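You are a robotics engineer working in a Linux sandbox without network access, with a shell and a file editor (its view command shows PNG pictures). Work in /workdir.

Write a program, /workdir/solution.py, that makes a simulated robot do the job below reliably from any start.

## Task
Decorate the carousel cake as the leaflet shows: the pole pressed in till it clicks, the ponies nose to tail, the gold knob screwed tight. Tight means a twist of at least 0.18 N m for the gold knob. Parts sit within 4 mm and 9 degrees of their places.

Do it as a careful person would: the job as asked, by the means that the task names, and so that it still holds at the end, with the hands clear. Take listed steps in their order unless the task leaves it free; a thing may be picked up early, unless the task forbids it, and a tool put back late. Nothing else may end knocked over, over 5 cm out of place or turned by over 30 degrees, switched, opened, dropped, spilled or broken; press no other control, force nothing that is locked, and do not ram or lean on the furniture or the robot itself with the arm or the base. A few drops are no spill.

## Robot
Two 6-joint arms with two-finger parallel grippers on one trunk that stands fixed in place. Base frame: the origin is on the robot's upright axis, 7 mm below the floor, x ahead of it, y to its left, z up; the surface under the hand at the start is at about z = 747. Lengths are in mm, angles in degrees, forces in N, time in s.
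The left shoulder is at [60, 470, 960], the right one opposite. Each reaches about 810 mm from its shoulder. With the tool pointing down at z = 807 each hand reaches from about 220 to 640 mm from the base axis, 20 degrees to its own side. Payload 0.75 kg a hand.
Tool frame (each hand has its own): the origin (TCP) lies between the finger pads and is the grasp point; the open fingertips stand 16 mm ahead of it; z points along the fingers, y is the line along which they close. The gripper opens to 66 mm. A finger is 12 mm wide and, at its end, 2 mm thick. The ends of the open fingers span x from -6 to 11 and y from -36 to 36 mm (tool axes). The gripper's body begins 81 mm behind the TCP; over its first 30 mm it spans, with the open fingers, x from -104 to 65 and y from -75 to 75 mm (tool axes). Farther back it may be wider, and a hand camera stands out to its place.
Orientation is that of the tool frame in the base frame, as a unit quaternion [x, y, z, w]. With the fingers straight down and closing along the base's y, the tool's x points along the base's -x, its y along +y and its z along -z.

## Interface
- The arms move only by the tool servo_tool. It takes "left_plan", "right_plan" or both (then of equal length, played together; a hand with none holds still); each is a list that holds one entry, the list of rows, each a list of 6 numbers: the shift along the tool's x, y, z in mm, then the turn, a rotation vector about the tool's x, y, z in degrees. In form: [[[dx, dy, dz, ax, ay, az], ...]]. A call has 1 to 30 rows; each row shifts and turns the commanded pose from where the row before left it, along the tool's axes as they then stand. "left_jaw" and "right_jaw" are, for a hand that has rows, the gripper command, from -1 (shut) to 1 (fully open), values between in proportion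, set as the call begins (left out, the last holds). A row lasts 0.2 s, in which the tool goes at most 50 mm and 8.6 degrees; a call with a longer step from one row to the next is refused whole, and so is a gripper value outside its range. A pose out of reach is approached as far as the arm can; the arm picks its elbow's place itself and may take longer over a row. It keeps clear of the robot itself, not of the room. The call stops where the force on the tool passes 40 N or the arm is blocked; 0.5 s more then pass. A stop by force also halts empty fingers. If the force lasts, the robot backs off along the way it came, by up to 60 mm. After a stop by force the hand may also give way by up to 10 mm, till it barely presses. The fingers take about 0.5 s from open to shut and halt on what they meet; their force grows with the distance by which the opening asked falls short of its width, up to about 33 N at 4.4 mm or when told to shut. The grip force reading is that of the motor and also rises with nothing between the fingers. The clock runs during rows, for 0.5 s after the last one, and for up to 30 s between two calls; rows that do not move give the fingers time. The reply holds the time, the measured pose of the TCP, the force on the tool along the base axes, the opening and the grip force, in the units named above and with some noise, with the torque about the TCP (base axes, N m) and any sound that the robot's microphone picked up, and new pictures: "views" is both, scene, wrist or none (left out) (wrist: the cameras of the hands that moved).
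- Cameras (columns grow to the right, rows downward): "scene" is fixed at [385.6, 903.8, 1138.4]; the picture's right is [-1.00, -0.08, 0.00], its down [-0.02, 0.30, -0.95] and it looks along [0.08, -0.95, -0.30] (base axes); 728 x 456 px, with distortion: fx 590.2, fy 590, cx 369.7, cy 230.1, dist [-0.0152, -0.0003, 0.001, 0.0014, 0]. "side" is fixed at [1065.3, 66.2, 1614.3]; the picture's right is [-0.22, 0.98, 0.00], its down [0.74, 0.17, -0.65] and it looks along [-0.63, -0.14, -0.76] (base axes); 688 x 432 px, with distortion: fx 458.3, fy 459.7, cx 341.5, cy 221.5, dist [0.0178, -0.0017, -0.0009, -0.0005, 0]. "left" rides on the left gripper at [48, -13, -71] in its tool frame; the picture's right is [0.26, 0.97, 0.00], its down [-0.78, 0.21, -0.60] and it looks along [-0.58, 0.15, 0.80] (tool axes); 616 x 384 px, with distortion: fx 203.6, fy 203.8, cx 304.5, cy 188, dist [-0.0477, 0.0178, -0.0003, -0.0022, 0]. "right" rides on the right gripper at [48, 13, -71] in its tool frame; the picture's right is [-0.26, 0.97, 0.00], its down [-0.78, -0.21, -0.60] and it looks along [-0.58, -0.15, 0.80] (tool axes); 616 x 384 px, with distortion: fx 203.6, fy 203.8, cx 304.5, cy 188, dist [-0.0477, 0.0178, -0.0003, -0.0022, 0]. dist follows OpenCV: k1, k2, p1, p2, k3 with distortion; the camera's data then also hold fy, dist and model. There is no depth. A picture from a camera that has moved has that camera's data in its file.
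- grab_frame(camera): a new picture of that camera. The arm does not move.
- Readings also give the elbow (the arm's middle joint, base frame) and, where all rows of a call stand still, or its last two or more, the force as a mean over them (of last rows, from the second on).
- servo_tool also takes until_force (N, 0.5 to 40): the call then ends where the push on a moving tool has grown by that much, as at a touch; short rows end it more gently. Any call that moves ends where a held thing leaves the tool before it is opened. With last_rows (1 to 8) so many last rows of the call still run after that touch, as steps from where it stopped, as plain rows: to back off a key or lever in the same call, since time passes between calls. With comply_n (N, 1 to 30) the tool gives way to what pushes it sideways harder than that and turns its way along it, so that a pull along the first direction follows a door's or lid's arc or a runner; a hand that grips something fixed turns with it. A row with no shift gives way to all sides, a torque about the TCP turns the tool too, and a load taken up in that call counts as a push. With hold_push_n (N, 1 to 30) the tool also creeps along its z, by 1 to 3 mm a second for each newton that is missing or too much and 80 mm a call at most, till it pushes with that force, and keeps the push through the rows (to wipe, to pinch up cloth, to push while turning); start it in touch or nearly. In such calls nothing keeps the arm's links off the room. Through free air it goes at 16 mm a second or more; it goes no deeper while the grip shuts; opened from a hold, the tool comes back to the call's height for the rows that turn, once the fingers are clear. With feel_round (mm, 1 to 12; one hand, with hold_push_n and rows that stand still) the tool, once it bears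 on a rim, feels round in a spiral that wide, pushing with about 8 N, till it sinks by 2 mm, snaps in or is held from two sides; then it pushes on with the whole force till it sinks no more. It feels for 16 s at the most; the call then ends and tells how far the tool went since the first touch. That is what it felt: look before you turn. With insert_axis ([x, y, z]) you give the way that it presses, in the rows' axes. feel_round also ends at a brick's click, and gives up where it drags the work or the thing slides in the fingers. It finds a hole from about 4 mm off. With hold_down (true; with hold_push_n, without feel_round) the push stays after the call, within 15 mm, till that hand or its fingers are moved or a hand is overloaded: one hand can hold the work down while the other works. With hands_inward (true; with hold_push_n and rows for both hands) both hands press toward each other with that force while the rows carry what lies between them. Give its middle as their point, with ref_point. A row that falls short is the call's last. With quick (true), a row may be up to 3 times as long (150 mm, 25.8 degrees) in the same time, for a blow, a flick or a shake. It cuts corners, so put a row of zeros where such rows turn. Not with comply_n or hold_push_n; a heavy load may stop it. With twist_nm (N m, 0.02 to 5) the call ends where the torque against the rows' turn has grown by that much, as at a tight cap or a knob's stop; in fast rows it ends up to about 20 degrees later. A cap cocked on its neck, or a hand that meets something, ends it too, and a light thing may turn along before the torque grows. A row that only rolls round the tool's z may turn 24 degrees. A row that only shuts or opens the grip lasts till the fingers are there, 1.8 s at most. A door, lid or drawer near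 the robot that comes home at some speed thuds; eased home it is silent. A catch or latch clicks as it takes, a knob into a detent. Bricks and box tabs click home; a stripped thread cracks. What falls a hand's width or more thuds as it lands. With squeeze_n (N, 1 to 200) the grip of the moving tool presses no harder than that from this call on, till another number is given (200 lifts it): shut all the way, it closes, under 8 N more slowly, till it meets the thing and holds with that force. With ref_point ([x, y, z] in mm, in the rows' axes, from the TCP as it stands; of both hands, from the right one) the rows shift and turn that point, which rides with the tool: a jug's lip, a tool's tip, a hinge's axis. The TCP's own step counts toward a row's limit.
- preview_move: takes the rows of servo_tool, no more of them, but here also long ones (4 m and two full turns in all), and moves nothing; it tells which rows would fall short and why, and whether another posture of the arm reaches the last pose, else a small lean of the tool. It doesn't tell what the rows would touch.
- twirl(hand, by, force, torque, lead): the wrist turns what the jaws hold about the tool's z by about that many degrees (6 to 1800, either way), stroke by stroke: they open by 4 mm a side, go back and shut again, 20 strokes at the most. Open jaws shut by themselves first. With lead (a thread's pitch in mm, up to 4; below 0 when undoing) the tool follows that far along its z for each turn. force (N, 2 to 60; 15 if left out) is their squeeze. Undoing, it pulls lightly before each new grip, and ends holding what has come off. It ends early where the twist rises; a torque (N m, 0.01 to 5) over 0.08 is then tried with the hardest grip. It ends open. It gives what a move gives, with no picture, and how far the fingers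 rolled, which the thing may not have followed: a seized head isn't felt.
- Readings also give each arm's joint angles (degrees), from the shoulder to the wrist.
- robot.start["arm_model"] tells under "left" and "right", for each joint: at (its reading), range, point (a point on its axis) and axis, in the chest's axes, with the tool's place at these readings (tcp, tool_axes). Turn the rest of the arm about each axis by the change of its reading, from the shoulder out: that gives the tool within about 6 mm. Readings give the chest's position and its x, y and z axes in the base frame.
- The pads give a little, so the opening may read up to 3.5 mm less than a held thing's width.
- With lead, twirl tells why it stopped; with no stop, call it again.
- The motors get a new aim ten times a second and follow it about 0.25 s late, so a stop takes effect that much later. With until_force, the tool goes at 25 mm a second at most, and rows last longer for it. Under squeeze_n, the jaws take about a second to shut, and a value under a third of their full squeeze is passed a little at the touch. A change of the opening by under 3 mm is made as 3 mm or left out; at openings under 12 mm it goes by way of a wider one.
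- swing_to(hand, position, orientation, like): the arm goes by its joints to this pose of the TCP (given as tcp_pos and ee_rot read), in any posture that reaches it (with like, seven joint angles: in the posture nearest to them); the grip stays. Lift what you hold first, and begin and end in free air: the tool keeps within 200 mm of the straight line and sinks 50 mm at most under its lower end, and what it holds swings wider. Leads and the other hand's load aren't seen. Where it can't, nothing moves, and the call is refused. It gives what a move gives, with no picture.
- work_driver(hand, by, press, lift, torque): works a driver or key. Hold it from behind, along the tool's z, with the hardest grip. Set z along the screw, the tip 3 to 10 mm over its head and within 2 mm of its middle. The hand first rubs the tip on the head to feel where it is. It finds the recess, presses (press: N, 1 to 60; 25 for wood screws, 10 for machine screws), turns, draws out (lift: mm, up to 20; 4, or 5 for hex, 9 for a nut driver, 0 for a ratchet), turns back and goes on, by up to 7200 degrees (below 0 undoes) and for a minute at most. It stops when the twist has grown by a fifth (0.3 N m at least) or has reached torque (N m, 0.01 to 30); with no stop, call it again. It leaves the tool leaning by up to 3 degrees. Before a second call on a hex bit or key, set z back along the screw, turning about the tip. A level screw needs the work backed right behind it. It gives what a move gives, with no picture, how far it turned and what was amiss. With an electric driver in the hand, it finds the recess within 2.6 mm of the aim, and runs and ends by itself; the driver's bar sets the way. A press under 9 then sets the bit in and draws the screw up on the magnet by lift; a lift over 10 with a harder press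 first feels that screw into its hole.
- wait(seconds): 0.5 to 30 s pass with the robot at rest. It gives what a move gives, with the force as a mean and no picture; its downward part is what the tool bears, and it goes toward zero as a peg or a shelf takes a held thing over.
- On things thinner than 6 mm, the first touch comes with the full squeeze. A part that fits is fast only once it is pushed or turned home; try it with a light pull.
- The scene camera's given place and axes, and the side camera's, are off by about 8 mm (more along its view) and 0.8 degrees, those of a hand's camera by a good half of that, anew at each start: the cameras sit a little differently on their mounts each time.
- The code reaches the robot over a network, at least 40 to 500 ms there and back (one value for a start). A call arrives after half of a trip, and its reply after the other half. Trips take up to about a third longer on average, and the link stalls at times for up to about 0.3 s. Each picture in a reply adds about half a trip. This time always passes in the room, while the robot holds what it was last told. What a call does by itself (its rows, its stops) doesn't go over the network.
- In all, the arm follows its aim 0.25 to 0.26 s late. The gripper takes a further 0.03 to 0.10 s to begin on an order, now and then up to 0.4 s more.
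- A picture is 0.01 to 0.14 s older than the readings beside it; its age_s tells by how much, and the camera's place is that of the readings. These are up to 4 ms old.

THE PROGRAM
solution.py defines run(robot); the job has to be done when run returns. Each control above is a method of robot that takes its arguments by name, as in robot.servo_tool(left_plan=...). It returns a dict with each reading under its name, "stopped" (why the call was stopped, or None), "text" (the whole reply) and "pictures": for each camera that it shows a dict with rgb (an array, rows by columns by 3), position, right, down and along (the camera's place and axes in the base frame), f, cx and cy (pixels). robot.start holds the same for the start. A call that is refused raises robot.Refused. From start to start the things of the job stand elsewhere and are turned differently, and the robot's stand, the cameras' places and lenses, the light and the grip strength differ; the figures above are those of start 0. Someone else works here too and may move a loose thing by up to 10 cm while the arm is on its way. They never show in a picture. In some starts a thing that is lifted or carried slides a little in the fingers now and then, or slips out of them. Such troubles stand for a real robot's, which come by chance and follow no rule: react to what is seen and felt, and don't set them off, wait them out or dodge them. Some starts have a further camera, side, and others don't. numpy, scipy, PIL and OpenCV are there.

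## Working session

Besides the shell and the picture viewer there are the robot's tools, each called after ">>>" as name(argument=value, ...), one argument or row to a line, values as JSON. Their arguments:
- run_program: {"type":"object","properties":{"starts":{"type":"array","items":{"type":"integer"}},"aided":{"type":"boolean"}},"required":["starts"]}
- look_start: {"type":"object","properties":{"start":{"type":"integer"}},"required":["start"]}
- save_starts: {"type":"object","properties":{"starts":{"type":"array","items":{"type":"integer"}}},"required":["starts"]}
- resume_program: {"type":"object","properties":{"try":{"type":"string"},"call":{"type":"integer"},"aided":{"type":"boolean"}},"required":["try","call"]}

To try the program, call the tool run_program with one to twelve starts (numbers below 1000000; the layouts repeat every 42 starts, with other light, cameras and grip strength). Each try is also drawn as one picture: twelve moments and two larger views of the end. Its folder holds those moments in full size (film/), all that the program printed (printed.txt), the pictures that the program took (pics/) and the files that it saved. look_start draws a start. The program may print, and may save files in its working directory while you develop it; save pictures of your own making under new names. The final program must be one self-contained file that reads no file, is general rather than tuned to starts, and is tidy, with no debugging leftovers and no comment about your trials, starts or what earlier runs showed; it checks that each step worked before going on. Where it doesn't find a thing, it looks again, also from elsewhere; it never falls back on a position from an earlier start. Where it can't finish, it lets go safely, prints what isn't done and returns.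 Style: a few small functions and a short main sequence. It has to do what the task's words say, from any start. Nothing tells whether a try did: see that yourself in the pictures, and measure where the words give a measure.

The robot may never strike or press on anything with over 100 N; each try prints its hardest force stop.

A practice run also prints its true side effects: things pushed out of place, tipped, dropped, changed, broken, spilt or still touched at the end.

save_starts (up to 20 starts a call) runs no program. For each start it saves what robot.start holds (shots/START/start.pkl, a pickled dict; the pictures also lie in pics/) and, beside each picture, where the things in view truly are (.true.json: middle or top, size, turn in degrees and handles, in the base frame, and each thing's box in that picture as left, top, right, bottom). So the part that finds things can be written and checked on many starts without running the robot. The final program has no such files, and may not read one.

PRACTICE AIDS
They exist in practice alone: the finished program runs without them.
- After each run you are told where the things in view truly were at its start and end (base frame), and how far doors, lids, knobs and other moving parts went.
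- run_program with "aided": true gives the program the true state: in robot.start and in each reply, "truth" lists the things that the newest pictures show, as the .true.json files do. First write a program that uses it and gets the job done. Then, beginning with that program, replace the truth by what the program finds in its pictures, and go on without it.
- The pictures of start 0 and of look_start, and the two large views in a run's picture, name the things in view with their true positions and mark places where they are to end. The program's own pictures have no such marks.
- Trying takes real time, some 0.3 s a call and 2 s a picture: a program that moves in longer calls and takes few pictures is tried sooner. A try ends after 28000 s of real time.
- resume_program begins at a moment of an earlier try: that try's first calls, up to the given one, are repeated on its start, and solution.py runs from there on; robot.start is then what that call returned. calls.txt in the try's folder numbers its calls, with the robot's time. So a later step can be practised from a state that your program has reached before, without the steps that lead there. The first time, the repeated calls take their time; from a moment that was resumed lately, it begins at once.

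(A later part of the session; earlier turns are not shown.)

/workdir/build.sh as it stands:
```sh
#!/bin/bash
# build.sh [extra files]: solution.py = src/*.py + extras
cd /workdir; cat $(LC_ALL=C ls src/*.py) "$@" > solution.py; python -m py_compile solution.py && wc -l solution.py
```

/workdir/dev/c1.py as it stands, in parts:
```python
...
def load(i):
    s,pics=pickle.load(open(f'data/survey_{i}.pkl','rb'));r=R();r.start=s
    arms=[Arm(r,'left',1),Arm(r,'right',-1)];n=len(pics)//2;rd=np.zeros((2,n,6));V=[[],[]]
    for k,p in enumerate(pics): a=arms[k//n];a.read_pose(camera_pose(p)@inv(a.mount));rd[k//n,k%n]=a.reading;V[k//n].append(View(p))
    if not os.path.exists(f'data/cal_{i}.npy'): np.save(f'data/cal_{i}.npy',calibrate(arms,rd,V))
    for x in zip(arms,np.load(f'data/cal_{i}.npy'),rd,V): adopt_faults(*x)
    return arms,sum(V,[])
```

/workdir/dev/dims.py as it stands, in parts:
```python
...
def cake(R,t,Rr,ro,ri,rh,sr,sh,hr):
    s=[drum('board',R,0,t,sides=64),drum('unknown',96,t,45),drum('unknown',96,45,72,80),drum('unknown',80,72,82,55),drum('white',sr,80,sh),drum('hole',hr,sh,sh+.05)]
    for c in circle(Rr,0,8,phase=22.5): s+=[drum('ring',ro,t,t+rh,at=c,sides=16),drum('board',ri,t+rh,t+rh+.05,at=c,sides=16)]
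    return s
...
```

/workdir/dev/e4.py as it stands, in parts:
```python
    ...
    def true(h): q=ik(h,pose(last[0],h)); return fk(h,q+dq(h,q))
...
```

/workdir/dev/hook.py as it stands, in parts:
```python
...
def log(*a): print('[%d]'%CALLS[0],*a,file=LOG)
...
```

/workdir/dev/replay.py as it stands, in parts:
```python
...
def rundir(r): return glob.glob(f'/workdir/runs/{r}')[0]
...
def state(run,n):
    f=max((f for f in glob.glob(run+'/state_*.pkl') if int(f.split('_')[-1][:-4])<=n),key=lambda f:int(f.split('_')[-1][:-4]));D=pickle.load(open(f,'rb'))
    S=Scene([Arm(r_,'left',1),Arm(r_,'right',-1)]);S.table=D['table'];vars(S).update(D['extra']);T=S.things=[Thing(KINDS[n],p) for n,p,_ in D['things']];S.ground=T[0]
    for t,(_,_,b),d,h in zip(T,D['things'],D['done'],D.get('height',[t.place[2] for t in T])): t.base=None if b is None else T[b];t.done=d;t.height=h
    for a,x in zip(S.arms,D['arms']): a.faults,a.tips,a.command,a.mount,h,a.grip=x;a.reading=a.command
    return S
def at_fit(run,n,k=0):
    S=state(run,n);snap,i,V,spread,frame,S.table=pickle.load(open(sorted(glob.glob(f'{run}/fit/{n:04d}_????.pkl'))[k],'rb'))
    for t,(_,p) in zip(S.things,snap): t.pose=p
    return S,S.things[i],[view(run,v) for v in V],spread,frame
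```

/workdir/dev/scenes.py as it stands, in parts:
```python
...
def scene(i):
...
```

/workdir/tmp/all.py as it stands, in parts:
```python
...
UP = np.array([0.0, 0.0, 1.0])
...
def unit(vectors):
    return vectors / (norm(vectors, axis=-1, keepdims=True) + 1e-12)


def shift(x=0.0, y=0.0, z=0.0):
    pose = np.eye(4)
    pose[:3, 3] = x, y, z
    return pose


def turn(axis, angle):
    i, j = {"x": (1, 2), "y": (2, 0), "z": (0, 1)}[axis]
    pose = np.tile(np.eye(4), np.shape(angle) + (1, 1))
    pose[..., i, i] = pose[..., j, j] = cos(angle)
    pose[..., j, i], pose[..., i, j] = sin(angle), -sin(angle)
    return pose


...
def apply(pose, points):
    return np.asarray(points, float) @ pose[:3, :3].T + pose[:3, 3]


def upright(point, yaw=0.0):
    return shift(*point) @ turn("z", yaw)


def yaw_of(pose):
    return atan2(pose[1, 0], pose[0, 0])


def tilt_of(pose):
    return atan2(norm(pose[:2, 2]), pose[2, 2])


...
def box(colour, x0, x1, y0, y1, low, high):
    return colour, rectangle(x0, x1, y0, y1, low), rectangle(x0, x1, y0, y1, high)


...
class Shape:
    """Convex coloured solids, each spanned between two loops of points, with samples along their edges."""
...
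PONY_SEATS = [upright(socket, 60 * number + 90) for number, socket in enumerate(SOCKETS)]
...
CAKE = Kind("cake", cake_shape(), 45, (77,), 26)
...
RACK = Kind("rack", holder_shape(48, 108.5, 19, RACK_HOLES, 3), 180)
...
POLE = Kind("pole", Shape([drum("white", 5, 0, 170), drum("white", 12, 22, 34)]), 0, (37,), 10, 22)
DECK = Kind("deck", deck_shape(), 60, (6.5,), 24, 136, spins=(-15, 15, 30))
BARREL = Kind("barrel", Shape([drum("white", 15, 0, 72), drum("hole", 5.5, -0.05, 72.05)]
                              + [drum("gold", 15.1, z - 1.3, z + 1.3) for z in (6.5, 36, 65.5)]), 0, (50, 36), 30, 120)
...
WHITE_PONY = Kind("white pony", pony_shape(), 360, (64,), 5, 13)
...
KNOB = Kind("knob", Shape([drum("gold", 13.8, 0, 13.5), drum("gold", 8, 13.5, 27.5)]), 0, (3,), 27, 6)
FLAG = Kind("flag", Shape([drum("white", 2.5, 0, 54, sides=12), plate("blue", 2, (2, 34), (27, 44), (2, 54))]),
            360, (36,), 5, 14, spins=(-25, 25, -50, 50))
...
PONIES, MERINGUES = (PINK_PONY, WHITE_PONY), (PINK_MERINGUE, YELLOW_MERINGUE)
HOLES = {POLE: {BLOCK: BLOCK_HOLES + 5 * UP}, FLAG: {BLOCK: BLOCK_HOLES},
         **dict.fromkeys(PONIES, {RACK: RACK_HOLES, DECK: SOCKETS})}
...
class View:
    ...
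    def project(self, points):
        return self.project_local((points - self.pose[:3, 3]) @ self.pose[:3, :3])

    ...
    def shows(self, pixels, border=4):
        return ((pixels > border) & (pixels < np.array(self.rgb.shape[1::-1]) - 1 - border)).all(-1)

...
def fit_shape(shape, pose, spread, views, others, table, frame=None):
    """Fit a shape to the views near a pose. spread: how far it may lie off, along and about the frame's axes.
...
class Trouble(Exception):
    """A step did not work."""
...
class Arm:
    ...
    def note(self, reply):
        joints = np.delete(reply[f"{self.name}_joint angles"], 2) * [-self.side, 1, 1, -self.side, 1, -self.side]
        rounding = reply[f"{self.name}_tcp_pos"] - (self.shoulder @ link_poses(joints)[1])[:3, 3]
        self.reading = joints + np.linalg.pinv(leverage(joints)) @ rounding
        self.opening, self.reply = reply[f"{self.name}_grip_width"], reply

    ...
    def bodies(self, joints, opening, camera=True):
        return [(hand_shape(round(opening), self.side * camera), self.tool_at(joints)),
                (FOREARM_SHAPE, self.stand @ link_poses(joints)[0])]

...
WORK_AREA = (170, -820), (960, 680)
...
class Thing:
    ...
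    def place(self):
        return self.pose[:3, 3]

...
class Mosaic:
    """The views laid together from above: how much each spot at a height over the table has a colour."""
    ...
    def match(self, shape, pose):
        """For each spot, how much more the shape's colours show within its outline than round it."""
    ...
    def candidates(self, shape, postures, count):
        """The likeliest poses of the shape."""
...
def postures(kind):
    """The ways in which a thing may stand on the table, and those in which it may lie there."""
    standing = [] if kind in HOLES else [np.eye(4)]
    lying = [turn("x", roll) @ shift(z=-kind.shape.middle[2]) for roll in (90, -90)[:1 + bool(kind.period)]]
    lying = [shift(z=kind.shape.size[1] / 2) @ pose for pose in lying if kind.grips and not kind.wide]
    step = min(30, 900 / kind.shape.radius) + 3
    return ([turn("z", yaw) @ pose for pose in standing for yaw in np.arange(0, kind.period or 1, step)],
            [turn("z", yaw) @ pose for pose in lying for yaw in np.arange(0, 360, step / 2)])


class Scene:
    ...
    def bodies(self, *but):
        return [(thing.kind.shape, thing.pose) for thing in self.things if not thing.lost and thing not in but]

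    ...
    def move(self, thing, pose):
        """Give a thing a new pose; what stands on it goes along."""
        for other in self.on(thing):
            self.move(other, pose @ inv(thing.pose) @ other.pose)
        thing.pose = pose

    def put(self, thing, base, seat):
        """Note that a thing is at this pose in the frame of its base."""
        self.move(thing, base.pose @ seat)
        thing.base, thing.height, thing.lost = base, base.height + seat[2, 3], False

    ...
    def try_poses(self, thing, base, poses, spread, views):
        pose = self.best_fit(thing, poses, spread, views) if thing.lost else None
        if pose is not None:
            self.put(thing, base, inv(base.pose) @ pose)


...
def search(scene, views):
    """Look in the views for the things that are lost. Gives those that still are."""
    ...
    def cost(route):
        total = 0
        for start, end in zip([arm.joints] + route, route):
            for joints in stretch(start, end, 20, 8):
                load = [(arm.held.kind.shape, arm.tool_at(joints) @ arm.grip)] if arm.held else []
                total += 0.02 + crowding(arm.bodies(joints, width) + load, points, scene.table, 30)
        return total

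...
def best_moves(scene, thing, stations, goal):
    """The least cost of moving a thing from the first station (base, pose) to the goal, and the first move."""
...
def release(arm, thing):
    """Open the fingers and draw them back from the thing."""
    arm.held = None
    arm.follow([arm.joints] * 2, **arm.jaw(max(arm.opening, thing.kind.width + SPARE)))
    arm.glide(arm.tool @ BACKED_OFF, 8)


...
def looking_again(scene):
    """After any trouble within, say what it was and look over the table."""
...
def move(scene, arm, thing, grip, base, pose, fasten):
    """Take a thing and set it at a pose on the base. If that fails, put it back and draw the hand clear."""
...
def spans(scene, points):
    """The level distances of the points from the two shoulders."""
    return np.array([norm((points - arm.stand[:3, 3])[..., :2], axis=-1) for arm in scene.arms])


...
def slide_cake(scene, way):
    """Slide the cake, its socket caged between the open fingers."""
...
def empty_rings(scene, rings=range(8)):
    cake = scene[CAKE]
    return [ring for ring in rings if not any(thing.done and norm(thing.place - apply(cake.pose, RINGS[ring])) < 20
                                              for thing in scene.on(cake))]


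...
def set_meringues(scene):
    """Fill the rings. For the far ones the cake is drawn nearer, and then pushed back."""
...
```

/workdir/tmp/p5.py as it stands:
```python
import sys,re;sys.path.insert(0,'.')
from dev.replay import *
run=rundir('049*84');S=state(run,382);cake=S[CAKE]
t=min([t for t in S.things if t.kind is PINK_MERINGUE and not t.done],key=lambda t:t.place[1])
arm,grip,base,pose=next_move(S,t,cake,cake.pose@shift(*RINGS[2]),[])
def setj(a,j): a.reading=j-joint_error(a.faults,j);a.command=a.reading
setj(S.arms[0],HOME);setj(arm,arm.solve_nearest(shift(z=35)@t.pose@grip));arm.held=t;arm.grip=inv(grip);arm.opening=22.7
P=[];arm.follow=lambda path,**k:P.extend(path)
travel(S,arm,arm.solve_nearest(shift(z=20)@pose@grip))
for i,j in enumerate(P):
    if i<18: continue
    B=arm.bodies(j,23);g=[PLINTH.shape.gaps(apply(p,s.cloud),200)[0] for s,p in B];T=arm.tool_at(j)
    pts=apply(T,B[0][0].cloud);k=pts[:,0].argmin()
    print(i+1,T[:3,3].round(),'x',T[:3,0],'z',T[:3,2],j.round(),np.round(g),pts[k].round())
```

```bash
cd /workdir && ls shots | tr '\n' ' '; grep "CAKE at\|FOUND cake" runs/049_start86/log.txt runs/04*start44/log.txt| cut -c1-120; grep "PLAN \(pole\|flag\)" runs/04[5-9]*/log.txt | awk '{print $1,$3,$6,$7,$9}' | sed 's/runs.//; s/.log.txt:[^ ]*//' | sort -k3 -g | tail -8; cat dev/p4.py; python - <<'E'
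import json,glob,numpy as np
R=[]
for d in glob.glob('/workdir/shots/*'):
    n=int(d.split('/')[-1])
    if n>=30: continue
    T={}
    for f in glob.glob(d+'/pics/*.true.json'):
        j=json.load(open(f));j=j if isinstance(j,list) else j.get('things',j)
        for t in j: T[t['name']]=t['centre']
    c=np.array(T['carousel ring cake'][:2]);f=np.array(T.get('blue flag',[0,0])[:2])
    R.append((round(np.linalg.norm(c-[60,470])),round(np.linalg.norm(c-[60,-470])),round(np.linalg.norm(f-[60,-470])),n,c.round().tolist()))
for r in sorted(R)[-9:]: print(r)
print(np.min([r[4] for r in R],0),np.max([r[4] for r in R],0),max(r[1] for r in R))
E
```

```text
0 1 10 11 12 13 14 15 16 17 18 19 2 20 21 22 23 24 25 26 27 28 29 3 4 5 6 7 8 9 runs/049_start86/log.txt:[44] FOUND cake [0.86 0.85] [ 474.42 -195.35  732.23] tilt 0.0 yaw 39.4
runs/049_start86/log.txt:[137] CAKE at [ 428.42 -210.42  730.58]
runs/049_start86/log.txt:[280] CAKE at [ 450.53 -197.79  730.59]
047_start29413 flag 4.4 left 63
047_start29413 pole 4.4 left 49
045_start46 flag 4.6 left 63
049_start88 flag 4.6 left 56
049_start88 pole 4.6 left 49
045_start46 pole 4.8 left 49
049_start86 pole inf left 21
049_start86 pole inf left 21
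import sys;sys.path.insert(0,'.')
from dev.replay import *
COST=[0];_B=L.best_moves
def bm(*a): r=_B(*a);COST[0]=r[0];return r
L.best_moves=bm
def bring(S,t,base,seat,relays=(),fasten=None):
    o='';G=base.pose@seat
    for n in range(5):
        try: arm,grip,b,pose=L.next_move(S,t,base,G,relays)
        except Trouble: o+='FAIL%.0f'%COST[0];break
        if n==0: o+='%.0f'%COST[0]
        sw=t.is_at(pose);o+=(arm.name[0] if sw else arm.name[0].upper())+'%d'%round(180-tilt_of(grip))
        g=np.abs(grips_on(t.kind)-grip).sum((-1,-2))<1e-6
        if not sw and entry_costs(S,arm,t,pose)[g].any(): o+='!'
        o+='(%.0f)'%own_costs(t.kind,arm)[g][0]
        S.put(t,b,inv(b.pose)@pose)
        if t.is_at(G) and abs(t.turn_to(G))<4: break
    S.put(t,base,seat);t.done=True;print(t.kind.name[:4]+':'+o,end=' ',flush=True)
L.bring=bring
for r in sys.argv[1:]:
    run=rundir(r);N=sorted(int(f.split('_')[-1][:-4]) for f in glob.glob(run+'/state_*'))
    S=next(S for S in (state(run,n) for n in N) if sum(t.done for t in S.things)==8);t0=time.time();print(r,end=' ')
    S.arms[0].heard='snap'
    L.set_pole(S);L.set_deck(S);L.set_barrel(S);L.set_ponies(S);L.set_canopy(S);bring(S,S[KNOB],S[CANOPY],shift(z=41));L.set_flag(S);print('%.0fs'%(time.time()-t0))
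(700, 586, 939, 15, [495.0, -78.0])
(711, 538, 887, 9, [464.0, -115.0])
(712, 579, 938, 23, [498.0, -91.0])
(722, 541, 896, 5, [474.0, -122.0])
(723, 572, 951, 27, [500.0, -104.0])
(725, 556, 961, 10, [488.0, -115.0])
(736, 549, 885, 22, [489.0, -128.0])
(739, 518, 912, 4, [466.0, -148.0])
(783, 496, 841, 2, [473.0, -195.0])
[ 414. -195.] [525.  52.] 667grep: runs/04*start44/log.txt: No such file or directory
```

```bash
cd /workdir && python - <<'E'
import sys;sys.path.insert(0,'.')
from dev.ed import sub
sub('src/b_shapes2*','''Shape([box("hand", 110, 190, -600, 600, 790, 835)], spacing=10))''','''Shape([box("hand", 110, 190, -600, 600, z, z + 9) for z in (790, 808, 826)], spacing=10))''')
sub('src/j_*','''    ways = ways[abs(ways[:, 1]) <= 0.6 * abs(ways[:, 0])]
''','')
sub('src/d_*','''        self.note(robot.start)
''','''        self.snags = []                     # the tool's poses at which it has been stopped
        self.note(robot.start)
''')
sub('src/d_*','''                    return
                raise''','''                    return
                self.snags.append(self.tool)
                raise''')
sub('src/g_*','''    for index in zip(*np.nonzero(costs + own''','''    for snag in arm.snags:
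        costs += 6 * np.exp(-(((tools - snag) / [0.8, 0.8, 0.8, 60]) ** 2).sum((-1, -2)))
    for index in zip(*np.nonzero(costs + own''')
E
cat > tmp/p6.py <<'E'
import sys,re;sys.path.insert(0,'.')
from dev.replay import *
run=rundir('049*86');S=state(run,370);cake=S[CAKE];home=np.array([474.4,-195.3,730.6]);u=unit(np.array([60-474,470+195,0.]))
for d in (0,10,20,27,34,42):
    S.move(cake,upright(home+d*u,yaw_of(cake.pose)));o=[]
    for t,g in((S[POLE],cake.pose@shift(z=68)),(S[FLAG],upright(cake.place+239*UP,-95))):
        c,m=best_moves(S,t,[(t.base,t.pose),(cake,g)],1);o+=['%.1f %s lean %.0f'%(c,m[0].name,180-tilt_of(m[1]))]
    print(d,spans(S,cake.place).round(),o)
E
python tmp/p6.py; python tmp/p5.py | tail -2
```

```text
0 [784. 498.] ['inf left lean 21', 'inf left lean 21']
10 [774. 498.] ['inf left lean 21', '6.0 left lean 70']
20 [764. 499.] ['6.5 left lean 56', '6.4 left lean 70']
27 [757. 499.] ['5.8 left lean 56', '5.4 left lean 63']
34 [750. 500.] ['5.5 left lean 56', '4.6 left lean 63']
42 [742. 501.] ['5.3 left lean 49', '4.8 left lean 63']
48 [253. -76. 784.] x [ 0.96  0.26 -0.12] z [-0.12 -0.03 -0.99] [  62.   35.   94.    6.   56. -137.] [ 34. 143.] [143. -79. 891.]
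49 [253. -76. 777.] x [ 0.96  0.26 -0.12] z [-0.12 -0.03 -0.99] [  62.   36.   94.    6.   55. -137.] [ 33. 136.] [143. -80. 884.]
```

```bash
cd /workdir && python - <<'E'
import sys;sys.path.insert(0,'.')
from dev.ed import sub
sub('src/j_*','''    return ways[np.argmin(cost(cake.place + ways) + 20 * np.maximum(14 - room, 0) + 0.05 * norm(ways, axis=1))]''','''    efforts = norm(ways * [0.1, 0.3, 0], axis=1)
    return ways[np.argmin(cost(cake.place + ways) + 20 * np.maximum(14 - room, 0) + efforts)]''')
sub('src/j_*','''        with looking_again(scene):
            if norm(way) >= 10:
                slide_cake(scene, way)
            return
    raise Trouble("the cake does not slide")
''','''        if norm(way) > 15:
            with looking_again(scene):
                slide_cake(scene, way)
''')
sub('src/j_*','''    home = scene[CAKE].place

''','''    home = scene[CAKE].place
    leeway = np.clip(spans(scene, home).max() - 750, 34, 41)

''')
sub('src/j_*','''axis=1) - 34, 0)''','''axis=1) - leeway, 0)''')
sub('src/j_*','''        if not empty_rings(scene):
            return
    raise Trouble("the meringues do not stay in their rings")''','''        if not empty_rings(scene) and norm(scene[CAKE].place - home) < 47:
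            return
    raise Trouble("a meringue or the cake is out of its place")''')
E
cat > tmp/p7.py <<'E'
import sys,re;sys.path.insert(0,'.')
from dev.replay import *
def sl(S,way): S.move(S[CAKE],shift(*way)@S[CAKE].pose);print('slide',way[:2],end=' ')
def br(S,t,b,seat,*a): S.put(t,b,seat);t.done=True
L.slide_cake=sl;L.bring=br;L.look_round=lambda S:None
for run in sorted(glob.glob('runs/04[579]*')):
    S=state(run,46);h=S[CAKE].place;C=[np.array(l.split('[')[2].strip(']\n').split(),float) for l in open(run+'/log.txt') if 'CAKE at' in l]
    print(run[5:],h[:2].round(),'old',(C[0]-h)[:2].round(),end=' ');L.set_meringues(S);print((S[CAKE].place-h)[:2])
E
python tmp/p7.py
```

```text
045_start25 [498.  20.] old [-154.   84.] slide [-150   80] slide [120 -80] [-30.   0.]
045_start29 [504. -27.] old [-161.   21.] slide [-155   10] slide [125   5] [-30.  15.]
045_start42 [465.   7.] old [-118.   -7.] slide [-115    0] slide [85 -5] [-30.  -5.]
045_start43 [480. -21.] old [-133.  -63.] slide [-130    5] slide [100  10] [-30.  15.]
045_start45 [456.  54.] old [-107.  -45.] slide [-110  -40] slide [85 20] [-25. -20.]
045_start46 [ 467. -150.] old [-65. -29.] slide [-85   0] slide [65 25] [-20.  25.]
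045_start47 [ 475. -124.] old [-103.  -21.] slide [-110  -10] slide [80 25] [-30.  15.]
045_start48 [497. -20.] old [-149.  -81.] slide [-150  -80] slide [120  80] [-30.  -0.]
047_start12609 [ 461. -121.] old [-83. -29.] slide [-95 -10] slide [65 25] [-30.  15.]
047_start16810 [ 480. -113.] old [-97. -42.] slide [-120  -15] slide [90 30] [-30.  15.]
047_start21011 [423.   2.] old [-73.  -1.] slide [-75   0] slide [45  0] [-30.   0.]
047_start25212 [489.  26.] old [-145.   -5.] slide [-140   -5] slide [110   0] [-30.  -5.]
047_start29413 [ 432. -162.] old [-29. -16.] slide [-40  -5] slide [25 35] [-15.  30.]
047_start33616 [412.  40.] old [-63. -29.] slide [-65 -25] slide [35 10] [-30. -15.]
047_start4207 [467. -69.] old [-110.  -56.] slide [-120  -45] slide [90 60] [-30.  15.]
047_start8408 [434. -34.] old [-86. -50.] slide [-85 -75] slide [55 80] [-30.   5.]
049_start56 [458. -99.] old [-114.   -5.] slide [-110   -5] slide [85 25] [-25.  20.]
049_start59 [482. -24.] old [-147.  -83.] slide [-135  -80] slide [105  80] [-30.   0.]
049_start84 [465.   7.] old [-117.  -18.] slide [-115    0] slide [85 -5] [-30.  -5.]
049_start85 [480. -21.] old [-133.  -64.] slide [-130    5] slide [100  10] [-30.  15.]
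049_start86 [ 474. -195.] old [-46. -15.] slide [-55  -5] slide [40 35] [-15.  30.]
049_start87 [507.   6.] old [-167.   -5.] slide [-160    0] slide [130  -5] [-30.  -5.]
049_start88 [ 467. -150.] old [-69. -30.] slide [-80 -10] slide [55 30] [-25.  20.]
049_start89 [ 476. -124.] old [-104.  -21.] slide [-110  -10] slide [80 25] [-30.  15.]
```

```bash
cd /workdir && ./build.sh dev/hook.py; grep -n "TROUBLE" runs/049_start85/log.txt | cut -c1-120; n=$(grep "left the tool" runs/049_start85/log.txt | head -1 | sed 's/^\[\([0-9]*\).*/\1/'); ./lg '049*85' $((n-12)) $((n+150)) 'locate.* 20 \|settle' | grep -v "locate.* 20 \|settle" | cut -c1-140 | head -40
```

```text
1790 solution.py
193:[286] TROUBLE the canopy is not where it should be
374:[514] TROUBLE the right arm stopped in row 5 (right hand): the held thing left the tool; the commanded pose is now t
397:[565] TROUBLE the fingers missed the barrel
406:[609] TROUBLE the barrel is not where it should be
864:[1113] TROUBLE the pole is not where it should be
[502] grasp opening 22.4
[503] locate deck 1 seen 0.8 d [-0.0 -0.0 -0.1] dtilt 0.1 at [457.8 -17.7 840.1] tilt 0.4 yaw 9.6
[504] swivel -5 of -5 T 0.1 22.4
[506] glide {} err [-1.7 2.0 -0.1] F [8.4, 9.8, -2.2] open 34.3
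[507] locate deck 1 seen 0.9 d [1.1 0.6 -0.0] dtilt 0.1 at [458.2 -17.3 840.2] tilt 0.4 yaw 4.3
[507] moved deck [1.1 0.5 1.0 -0.0 0.1 0.0]
[507] DONE deck [1.1 0.5 1.0 -0.0 0.1 0.0]
[507] PLAN barrel 2 cost 2.7 right lean 28 h 57 from [332. -253. 738.] to pole [457. -18. 855.] turn 124
[510] locate barrel 1 seen 0.7 d [-0.6 0.9 -0.3] dtilt 0.0 at [330.8 -251.6 737.8] tilt 0.0 yaw 0.0
[513] grasp opening 26.9
[514] REPLY servo_tool {'stopped in row 5 (right hand)': 'the held thing left the tool; the commanded pose is now the measured one'} stopped
[514] TROUBLE the right arm stopped in row 5 (right hand): the held thing left the tool; the commanded pose is now the measured one
[516] glide {} err [-0.2 -1.7 -2.4] F [0.6, -1.2, -5.0] open 39.9
[558] PLAN barrel 2 cost 2.7 right lean 28 h 57 from [467. -16. 854.] to pole [457. -18. 855.] turn 15
[560] locate barrel 1 seen 0.3 d [7.1 -4.0 0.7] dtilt 4.6 at [473.6 -20.3 857.1] tilt 5.6 yaw 124.2
[565] TROUBLE the fingers missed the barrel
[567] glide {} err [2.8 -0.2 -0.5] F [11.4, 12.4, 1.4] open 39.9
[609] TROUBLE the barrel is not where it should be
[609] FOUND barrel [0.4 0.4] none
[609] FOUND barrel [0.9 0.5] [358.0 -329.1 752.9] tilt 89.7 yaw -160.1
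[609] PLAN barrel 2 cost 3.3 right lean 49 h 57 from [358. -329. 753.] to pole [460. -23. 855.] turn -0
[611] locate barrel 1 seen 0.9 d [-0.2 -0.1 -0.6] dtilt 2.9 at [357.8 -329.3 752.3] tilt 86.8 yaw -159.8
[615] grasp opening 26.9
[616] glide {} err [0.2 0.0 -2.0] F [3.4, 3.9, -5.8] open 26.9
[618] locate barrel 1 seen 0.6 d [-0.0 -0.3 -0.3] dtilt 0.1 at [458.7 -22.7 986.5] tilt 1.5 yaw -168.0
[618] locate pole 1 seen 0.8 d [0.2 -0.1 -0.] dtilt 0.2 at [459.7 -23.2 806.3] tilt 0.4 yaw 4.3
[621] glide {'push': 0.5} err [-0.0 -0.6 0.7] F [5.6, 4.2, 2.9] open 26.9
[622] glide {'push': 0.5} err [-0.2 -0.7 -1.4] F [4.9, 3.6, 0.7] open 26.9
[623] glide {'push': 0.5} err [0.7 0.1 7.2] F [4.1, 1.1, 7.1] open 26.9
[624] glide {'push': 1.5} err [0.7 -0.1 4.7] F [-0.8, -0.3, 5.4] open 26.9
[625] glide {'push': 2.5} err [1. -0.5 2.1] F [-2.6, -1.1, 4.4] open 26.9
[626] glide {'push': 4} err [0.4 -2.3 -4.0] F [-5.8, -3.5, 2.6] open 26.9
[627] glide {'push': 0.5} err [0.8 -1.7 0.6] F [1.7, 0.1, 3.9] open 26.9
[628] glide {'push': 0.5} err [0.5 -2.1 0.1] F [1.1, 0.5, 3.7] open 26.9
[629] glide {'push': 0.5} err [1.0 -1.9 0.3] F [0.3, -0.3, 3.9] open 26.9
[630] glide {'push': 0.5} err [0.5 -2.2 0.0] F [-9.9, -7.2, 2.9] open 26.9
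[632] glide {} err [-1.4 1.6 0.9] F [11.1, 8.2, -2.5] open 39.9
[633] locate barrel 1 seen 0.9 d [0.3 -0.1 0.2] dtilt 3.0 at [460.4 -23.5 856.6] tilt 3.1 yaw -168.2
[633] moved barrel [-0.4 0.6 1.2 -3.1 0.4 0.0]
[633] DONE barrel [0.3 -0.2 0.2 0.2 4.5 -172.4]
```

```bash
cd /workdir && python - <<'E'
import sys;sys.path.insert(0,'.')
from dev.ed import sub
sub('src/i_*','''            scene.put(thing, base, seat)
        release(arm, thing)''','''            scene.put(thing, base, seat)
            thing.lost = True   # it has dropped, perhaps into its place
        release(arm, thing)''')
sub('src/f_*','''    for thing in scene.things:
        if thing.lost and thing.kind in HOLES:''','''    for thing in scene.things:
        if thing.lost and thing.base not in (None, scene.ground) and thing.kind not in MERINGUES:
            scene.try_poses(thing, thing.base, [thing.pose @ turn("z", spin) for spin in (0, *thing.kind.spins)],
                            [1.5, 1.5, 1, 1.2, 1.2, 4 * bool(thing.kind.period)], views)
        if thing.lost and thing.kind in HOLES:''')
E
for k in pole deck barrel canopy knob flag; do echo -n "$k: "; grep -h "locate $k 20" runs/04[2-9]*/log.txt | python -c "
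import sys,re,numpy as np
R=[float(re.search(r'seen (\S+)',l)[1]) for l in sys.stdin if float(re.search(r'at \[(.*?)\]',l)[1].split()[2])>790];print(len(R),np.sort(R)[:6],np.median(R))"; done; ./lg '048*57' 0 2000 zzz | grep -n "TROUBLE\|FOUND.*pony" | tail -14 | cut -c1-120; cat dev/drop.py
```

```text
pole: 20 [0. 0. 0. 0. 0. 0.] 0.905
deck: 20 [0.01 0.88 0.89 0.9  0.91 0.91] 0.925
barrel: 18 [0.19 0.27 0.36 0.42 0.53 0.57] 0.705
canopy: 9 [0.05 0.87 0.88 0.89 0.9  0.91] 0.9
knob: 8 [0.82 0.86 0.86 0.88 0.88 0.88] 0.88
flag: 6 [0.79 0.86 0.88 0.91 0.92 0.92] 0.895
355:[653] FOUND white pony [0.1 0.1] none
356:[653] FOUND white pony [0.1 0.1] none
357:[653] FOUND white pony [0.1 0.0] none
358:[653] FOUND white pony [0.1 0.0] none
359:[653] FOUND white pony [0.2 0.1] none
361:[695] FOUND white pony [0.0 0.0] none
362:[695] FOUND white pony [0.1 0.0] none
363:[695] FOUND white pony [0.1 0.1] none
364:[695] FOUND white pony [0.1 0.1] none
365:[695] FOUND white pony [0.1 0.1] none
366:[695] FOUND white pony [0.0 0.0] none
367:[695] FOUND white pony [0.1 0.0] none
368:[695] FOUND white pony [0.2 0.1] none
369:[695] TROUBLE the white pony is nowhere to be seen

def _slot():
    for k in range(99):
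        try: os.mkdir(f'/workdir/tmp/slot_{k}');return k
        except FileExistsError: pass
DROPS=eval(open('/workdir/tmp/drops.txt').read())[_slot()];print('drops',DROPS)
_TR=travel
def travel(scene,arm,goal,opening=None):
    if arm.held and arm.held.kind.name.split()[-1] in DROPS:
        DROPS.remove(arm.held.kind.name.split()[-1]);log('DROP',arm.held.kind.name)
        arm.glide(shift(-30,0,5)@arm.tool);arm.send([STILL]*3,**arm.jaw(arm.opening+14));arm.send([STILL],**arm.jaw(0));arm.command=arm.reading
        raise Trouble('the held thing left the tool')
    _TR(scene,arm,goal,opening)
```

```bash
cd /workdir && grep "locate barrel 20" runs/04[2-9]*/log.txt | python -c "
import sys,re,numpy as np
print([(l[5:17],re.search(r'\[(\d+)',l)[1],re.search(r'seen (\S+)',l)[1]) for l in sys.stdin if float(re.search(r'at \[(.*?)\]',l)[1].split()[2])>790 and int(re.search(r'\[(\d+)',l)[1])<850])"
cat > tmp/ly.py <<'E'
import sys,re;sys.path.insert(0,'.')
from dev.replay import *
run=rundir('048*57');N=[int(m[1]) for l in open(run+'/log.txt') if (m:=re.match(r'\[(\d+)\]\s+locate cake (\d\d) ',l))];print(N)
S,_,V,_,_=at_fit(run,N[-3]);p=np.array([454,-565,737.]);print(S.table,S[RACK].place,[t for t in pickle.load(open(run+'/truth_end.pkl','rb')) if 'pony' in t['name'] and t['tilt']>20])
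I=[]
for v in V:
    c=v.project(p)
    if v.shows(c):
        d=norm(v.pose[:3,3]-p);k=d/70
        I.append(cv2.warpAffine(v.rgb[...,::-1],np.array([[-k,0,150+k*c[0]],[0,-k,150+k*c[1]]]),(300,300),flags=cv2.INTER_CUBIC))
I=(I+[0*I[0]]*8)[:8];cv2.imwrite('tmp/a.png',np.vstack([np.hstack(I[:4]),np.hstack(I[4:])]))
E
python tmp/ly.py
```

```text
[('045_start29/', '641', '0.91'), ('045_start42/', '592', '0.85'), ('047_start252', '730', '0.75'), ('048_start57/', '611', '0.90'), ('048_start57/', '653', '0.91'), ('048_start57/', '695', '0.89'), ('048_start59/', '575', '0.27'), ('048_start60/', '807', '0.86'), ('049_start85/', '558', '0.36'), ('049_start85/', '609', '0.19')]
[108, 171, 362, 611, 653, 695]
733.5628541507683 [ 524.76 -370.59  733.88] [{'name': 'white sugar pony', 'centre': [454.0, -565.0, 737.0], 'size': [44.0, 12.0, 80.0], 'yaw': -173.0, 'tilt': 90, 'foot_top_z': [731.0, 744.0]}]
```

View /workdir/tmp/a.png

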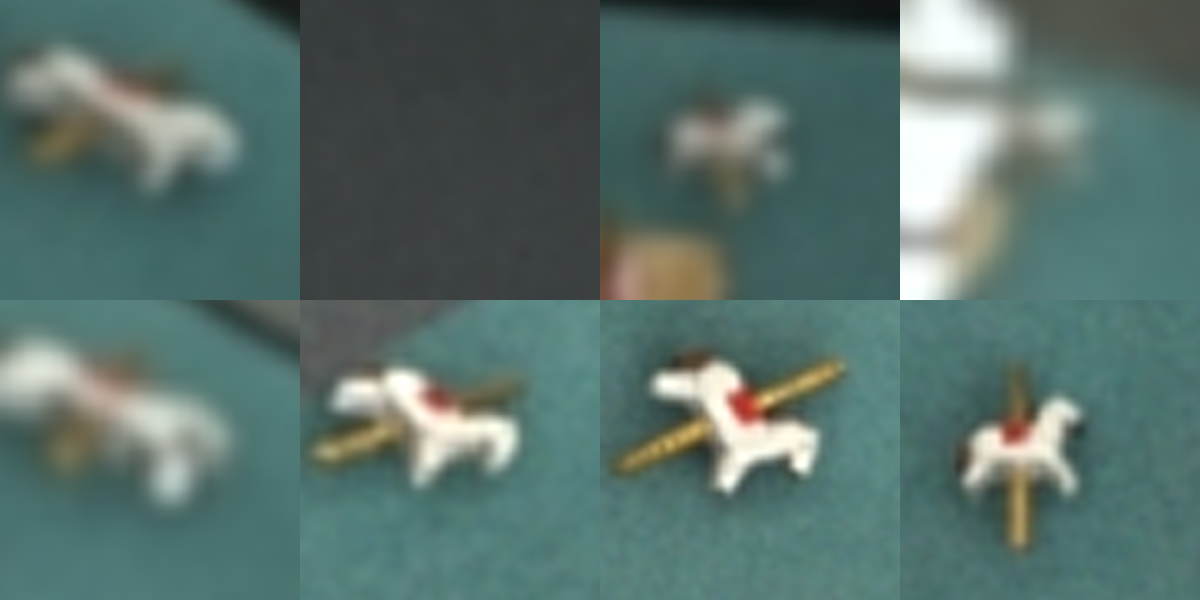

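```bash
cd /workdir && cat > tmp/ly.py <<'E'
import sys,re;sys.path.insert(0,'.')
from dev.replay import *
run=rundir('048*57')
S,_,V,_,_=at_fit(run,611);t=[t for t in S.things if t.kind is WHITE_PONY and t.place[2]>800][0];t.lost=True
M=Mosaic(V,S.bodies(),S.table,*WORK_AREA);P=postures(t.kind)[1];print(len(P))
for p in M.candidates(t.kind.shape,P,6):
    q,s=fit_shape(t.kind.shape,p,[5,5,1.5,3,3,5],V,S.bodies(),S.table);print(apply(p,t.kind.shape.middle),p[:3,2],p[:3,1],'->',apply(q,t.kind.shape.middle),q[:3,2],s)
sc=np.array([M.match(t.kind.shape,p) for p in P]);i,j=np.unravel_index(norm(M.grid-[454,-565,733],axis=-1).argmin(),M.grid.shape[:2]);print(sc[:,i-3:i+4,j-3:j+4].max((1,2)),sc.max())
E
python tmp/ly.py
```

```text
60
[ 461.75 -520.02  739.51] [ 0.08 -1.    0.  ] [ 0. -0. -1.] -> [ 461.3  -513.32  741.35] [-0.02 -1.    0.03] 0.1442687747035573
[ 465.75 -600.02  739.51] [-0.08  1.    0.  ] [ 0. -0.  1.] -> [ 467.33 -587.78  736.64] [-0.12  0.99 -0.05] 0.2376237623762376
[ 418.07 -555.76  739.51] [ 0.96 -0.28  0.  ] [-0.  0.  1.] -> [ 430.7  -565.74  741.73] [ 0.93 -0.36  0.04] 0.11049723756906077
[ 429.82 -607.82  739.51] [0.7  0.71 0.  ] [-0. -0.  1.] -> [ 439.5  -619.34  739.25] [ 0.8   0.6  -0.01] 0.059006211180124224
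[ 505.86 -539.79  739.51] [-0.84 -0.55  0.  ] [-0. -0. -1.] -> [ 498.5  -548.15  740.61] [-0.82 -0.57  0.02] 0.0692167577413479
[ 490.07 -575.76  739.51] [-0.96  0.28  0.  ] [-0.  0. -1.] -> [ 480.61 -567.32  739.72] [-0.91  0.4   0.01] 0.15064935064935064
[ 0.05  0.05  0.04  0.03  0.03  0.03  0.02  0.06  0.08  0.12  0.11  0.07  0.06  0.03  0.05  0.08  0.06  0.02  0.01  0.01  0.01  0.01 -0.    0.01  0.    0.01 -0.    0.01
  0.01  0.04  0.05  0.05  0.03  0.02  0.01  0.01  0.01  0.01  0.01  0.01  0.    0.    0.01  0.01  0.03  0.05  0.06  0.04  0.02  0.04  0.05  0.09  0.09  0.11  0.09  0.06
  0.06  0.03  0.04  0.05] 0.3482819
```

```bash
cd /workdir && python - <<'E'
import sys;sys.path.insert(0,'.')
from dev.ed import sub
sub('src/f_*','''    lying = [turn("x", roll) @ shift(z=-kind.shape.middle[2]) for roll in (90, -90)[:1 + bool(kind.period)]]
    lying = [shift(z=kind.shape.size[1] / 2) @ pose for pose in lying if kind.grips and not kind.wide]
''','''    rolls = (90, -90)[:1 + bool(kind.period)] if kind.grips and not kind.wide else ()
    lying = [shift(z=kind.shape.size[1] / 2) @ turn("x", roll) for roll in rolls]
''')
E
python tmp/ly.py | head -6; cat > tmp/ly2.py <<'E'
import sys,re;sys.path.insert(0,'.')
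from dev.replay import *
run=rundir('048*57');S=state(run,560)
for kind,base,seat in((WHITE_PONY,DECK,PONY_SEATS[3]),(BARREL,POLE,shift(z=50)),(FLAG,POLE,upright(171*UP,-90)),(KNOB,POLE,shift(z=163))):
    t=[t for t in S.things if t.kind is kind and not (t.done and kind in PONIES)][0];o=[];old=t.base,inv(t.base.pose)@t.pose
    for place in ((400,-450),(600,-560)) if kind in (WHITE_PONY,BARREL) else ((450,420),):
      for yaw in (0,90,180,270):
        S.put(t,S.ground,upright((*place,S.table),yaw)@postures(kind)[1][0]);t0=time.time()
        c,m=best_moves(S,t,[(S.ground,t.pose),(S[base],S[base].pose@seat)],1);o.append('%.0f%s'%(c,m[2].kind.name[0]))
    S.put(t,*old);print(kind.name,o)
E
python tmp/ly2.py
```

```text
60
[ 465.11 -559.88  739.51] [ 0.08 -1.    0.  ] [ 0. -0. -1.] -> [ 463.52 -561.29  741.61] [ 0.13 -0.99 -0.  ] 0.9060773480662984
[ 462.39 -560.16  739.51] [-0.08  1.    0.  ] [ 0. -0.  1.] -> [ 463.91 -560.78  741.52] [-0.13  0.99  0.02] 0.6189111747851003
[ 456.51 -566.83  739.51] [ 0.96 -0.28  0.  ] [-0.  0.  1.] -> [ 456.05 -568.45  740.54] [ 0.97 -0.25  0.  ] 0.24431818181818182
[ 457.84 -579.28  739.51] [0.7  0.71 0.  ] [-0. -0.  1.] -> [ 464.01 -577.58  740.76] [0.69 0.72 0.01] 0.23053892215568864
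[ 472.4  -561.7   739.51] [-0.84 -0.55  0.  ] [-0. -0. -1.] -> [ 476.45 -564.56  738.88] [-0.8  -0.6  -0.02] 0.19759036144578312
white pony ['29d', '118d', '29d', '226d', '41d', 'infr', '30d', '30d']
barrel ['3p', '14p', '3p', '6p', '5p', 'infr', '5p', '4p']
flag ['34p', '35p', '33p', '33p']
knob ['41p', '52p', '3p', '5p']
```

```bash
cd /workdir && ./build.sh dev/hook.py
```

```text
1794 solution.py
```

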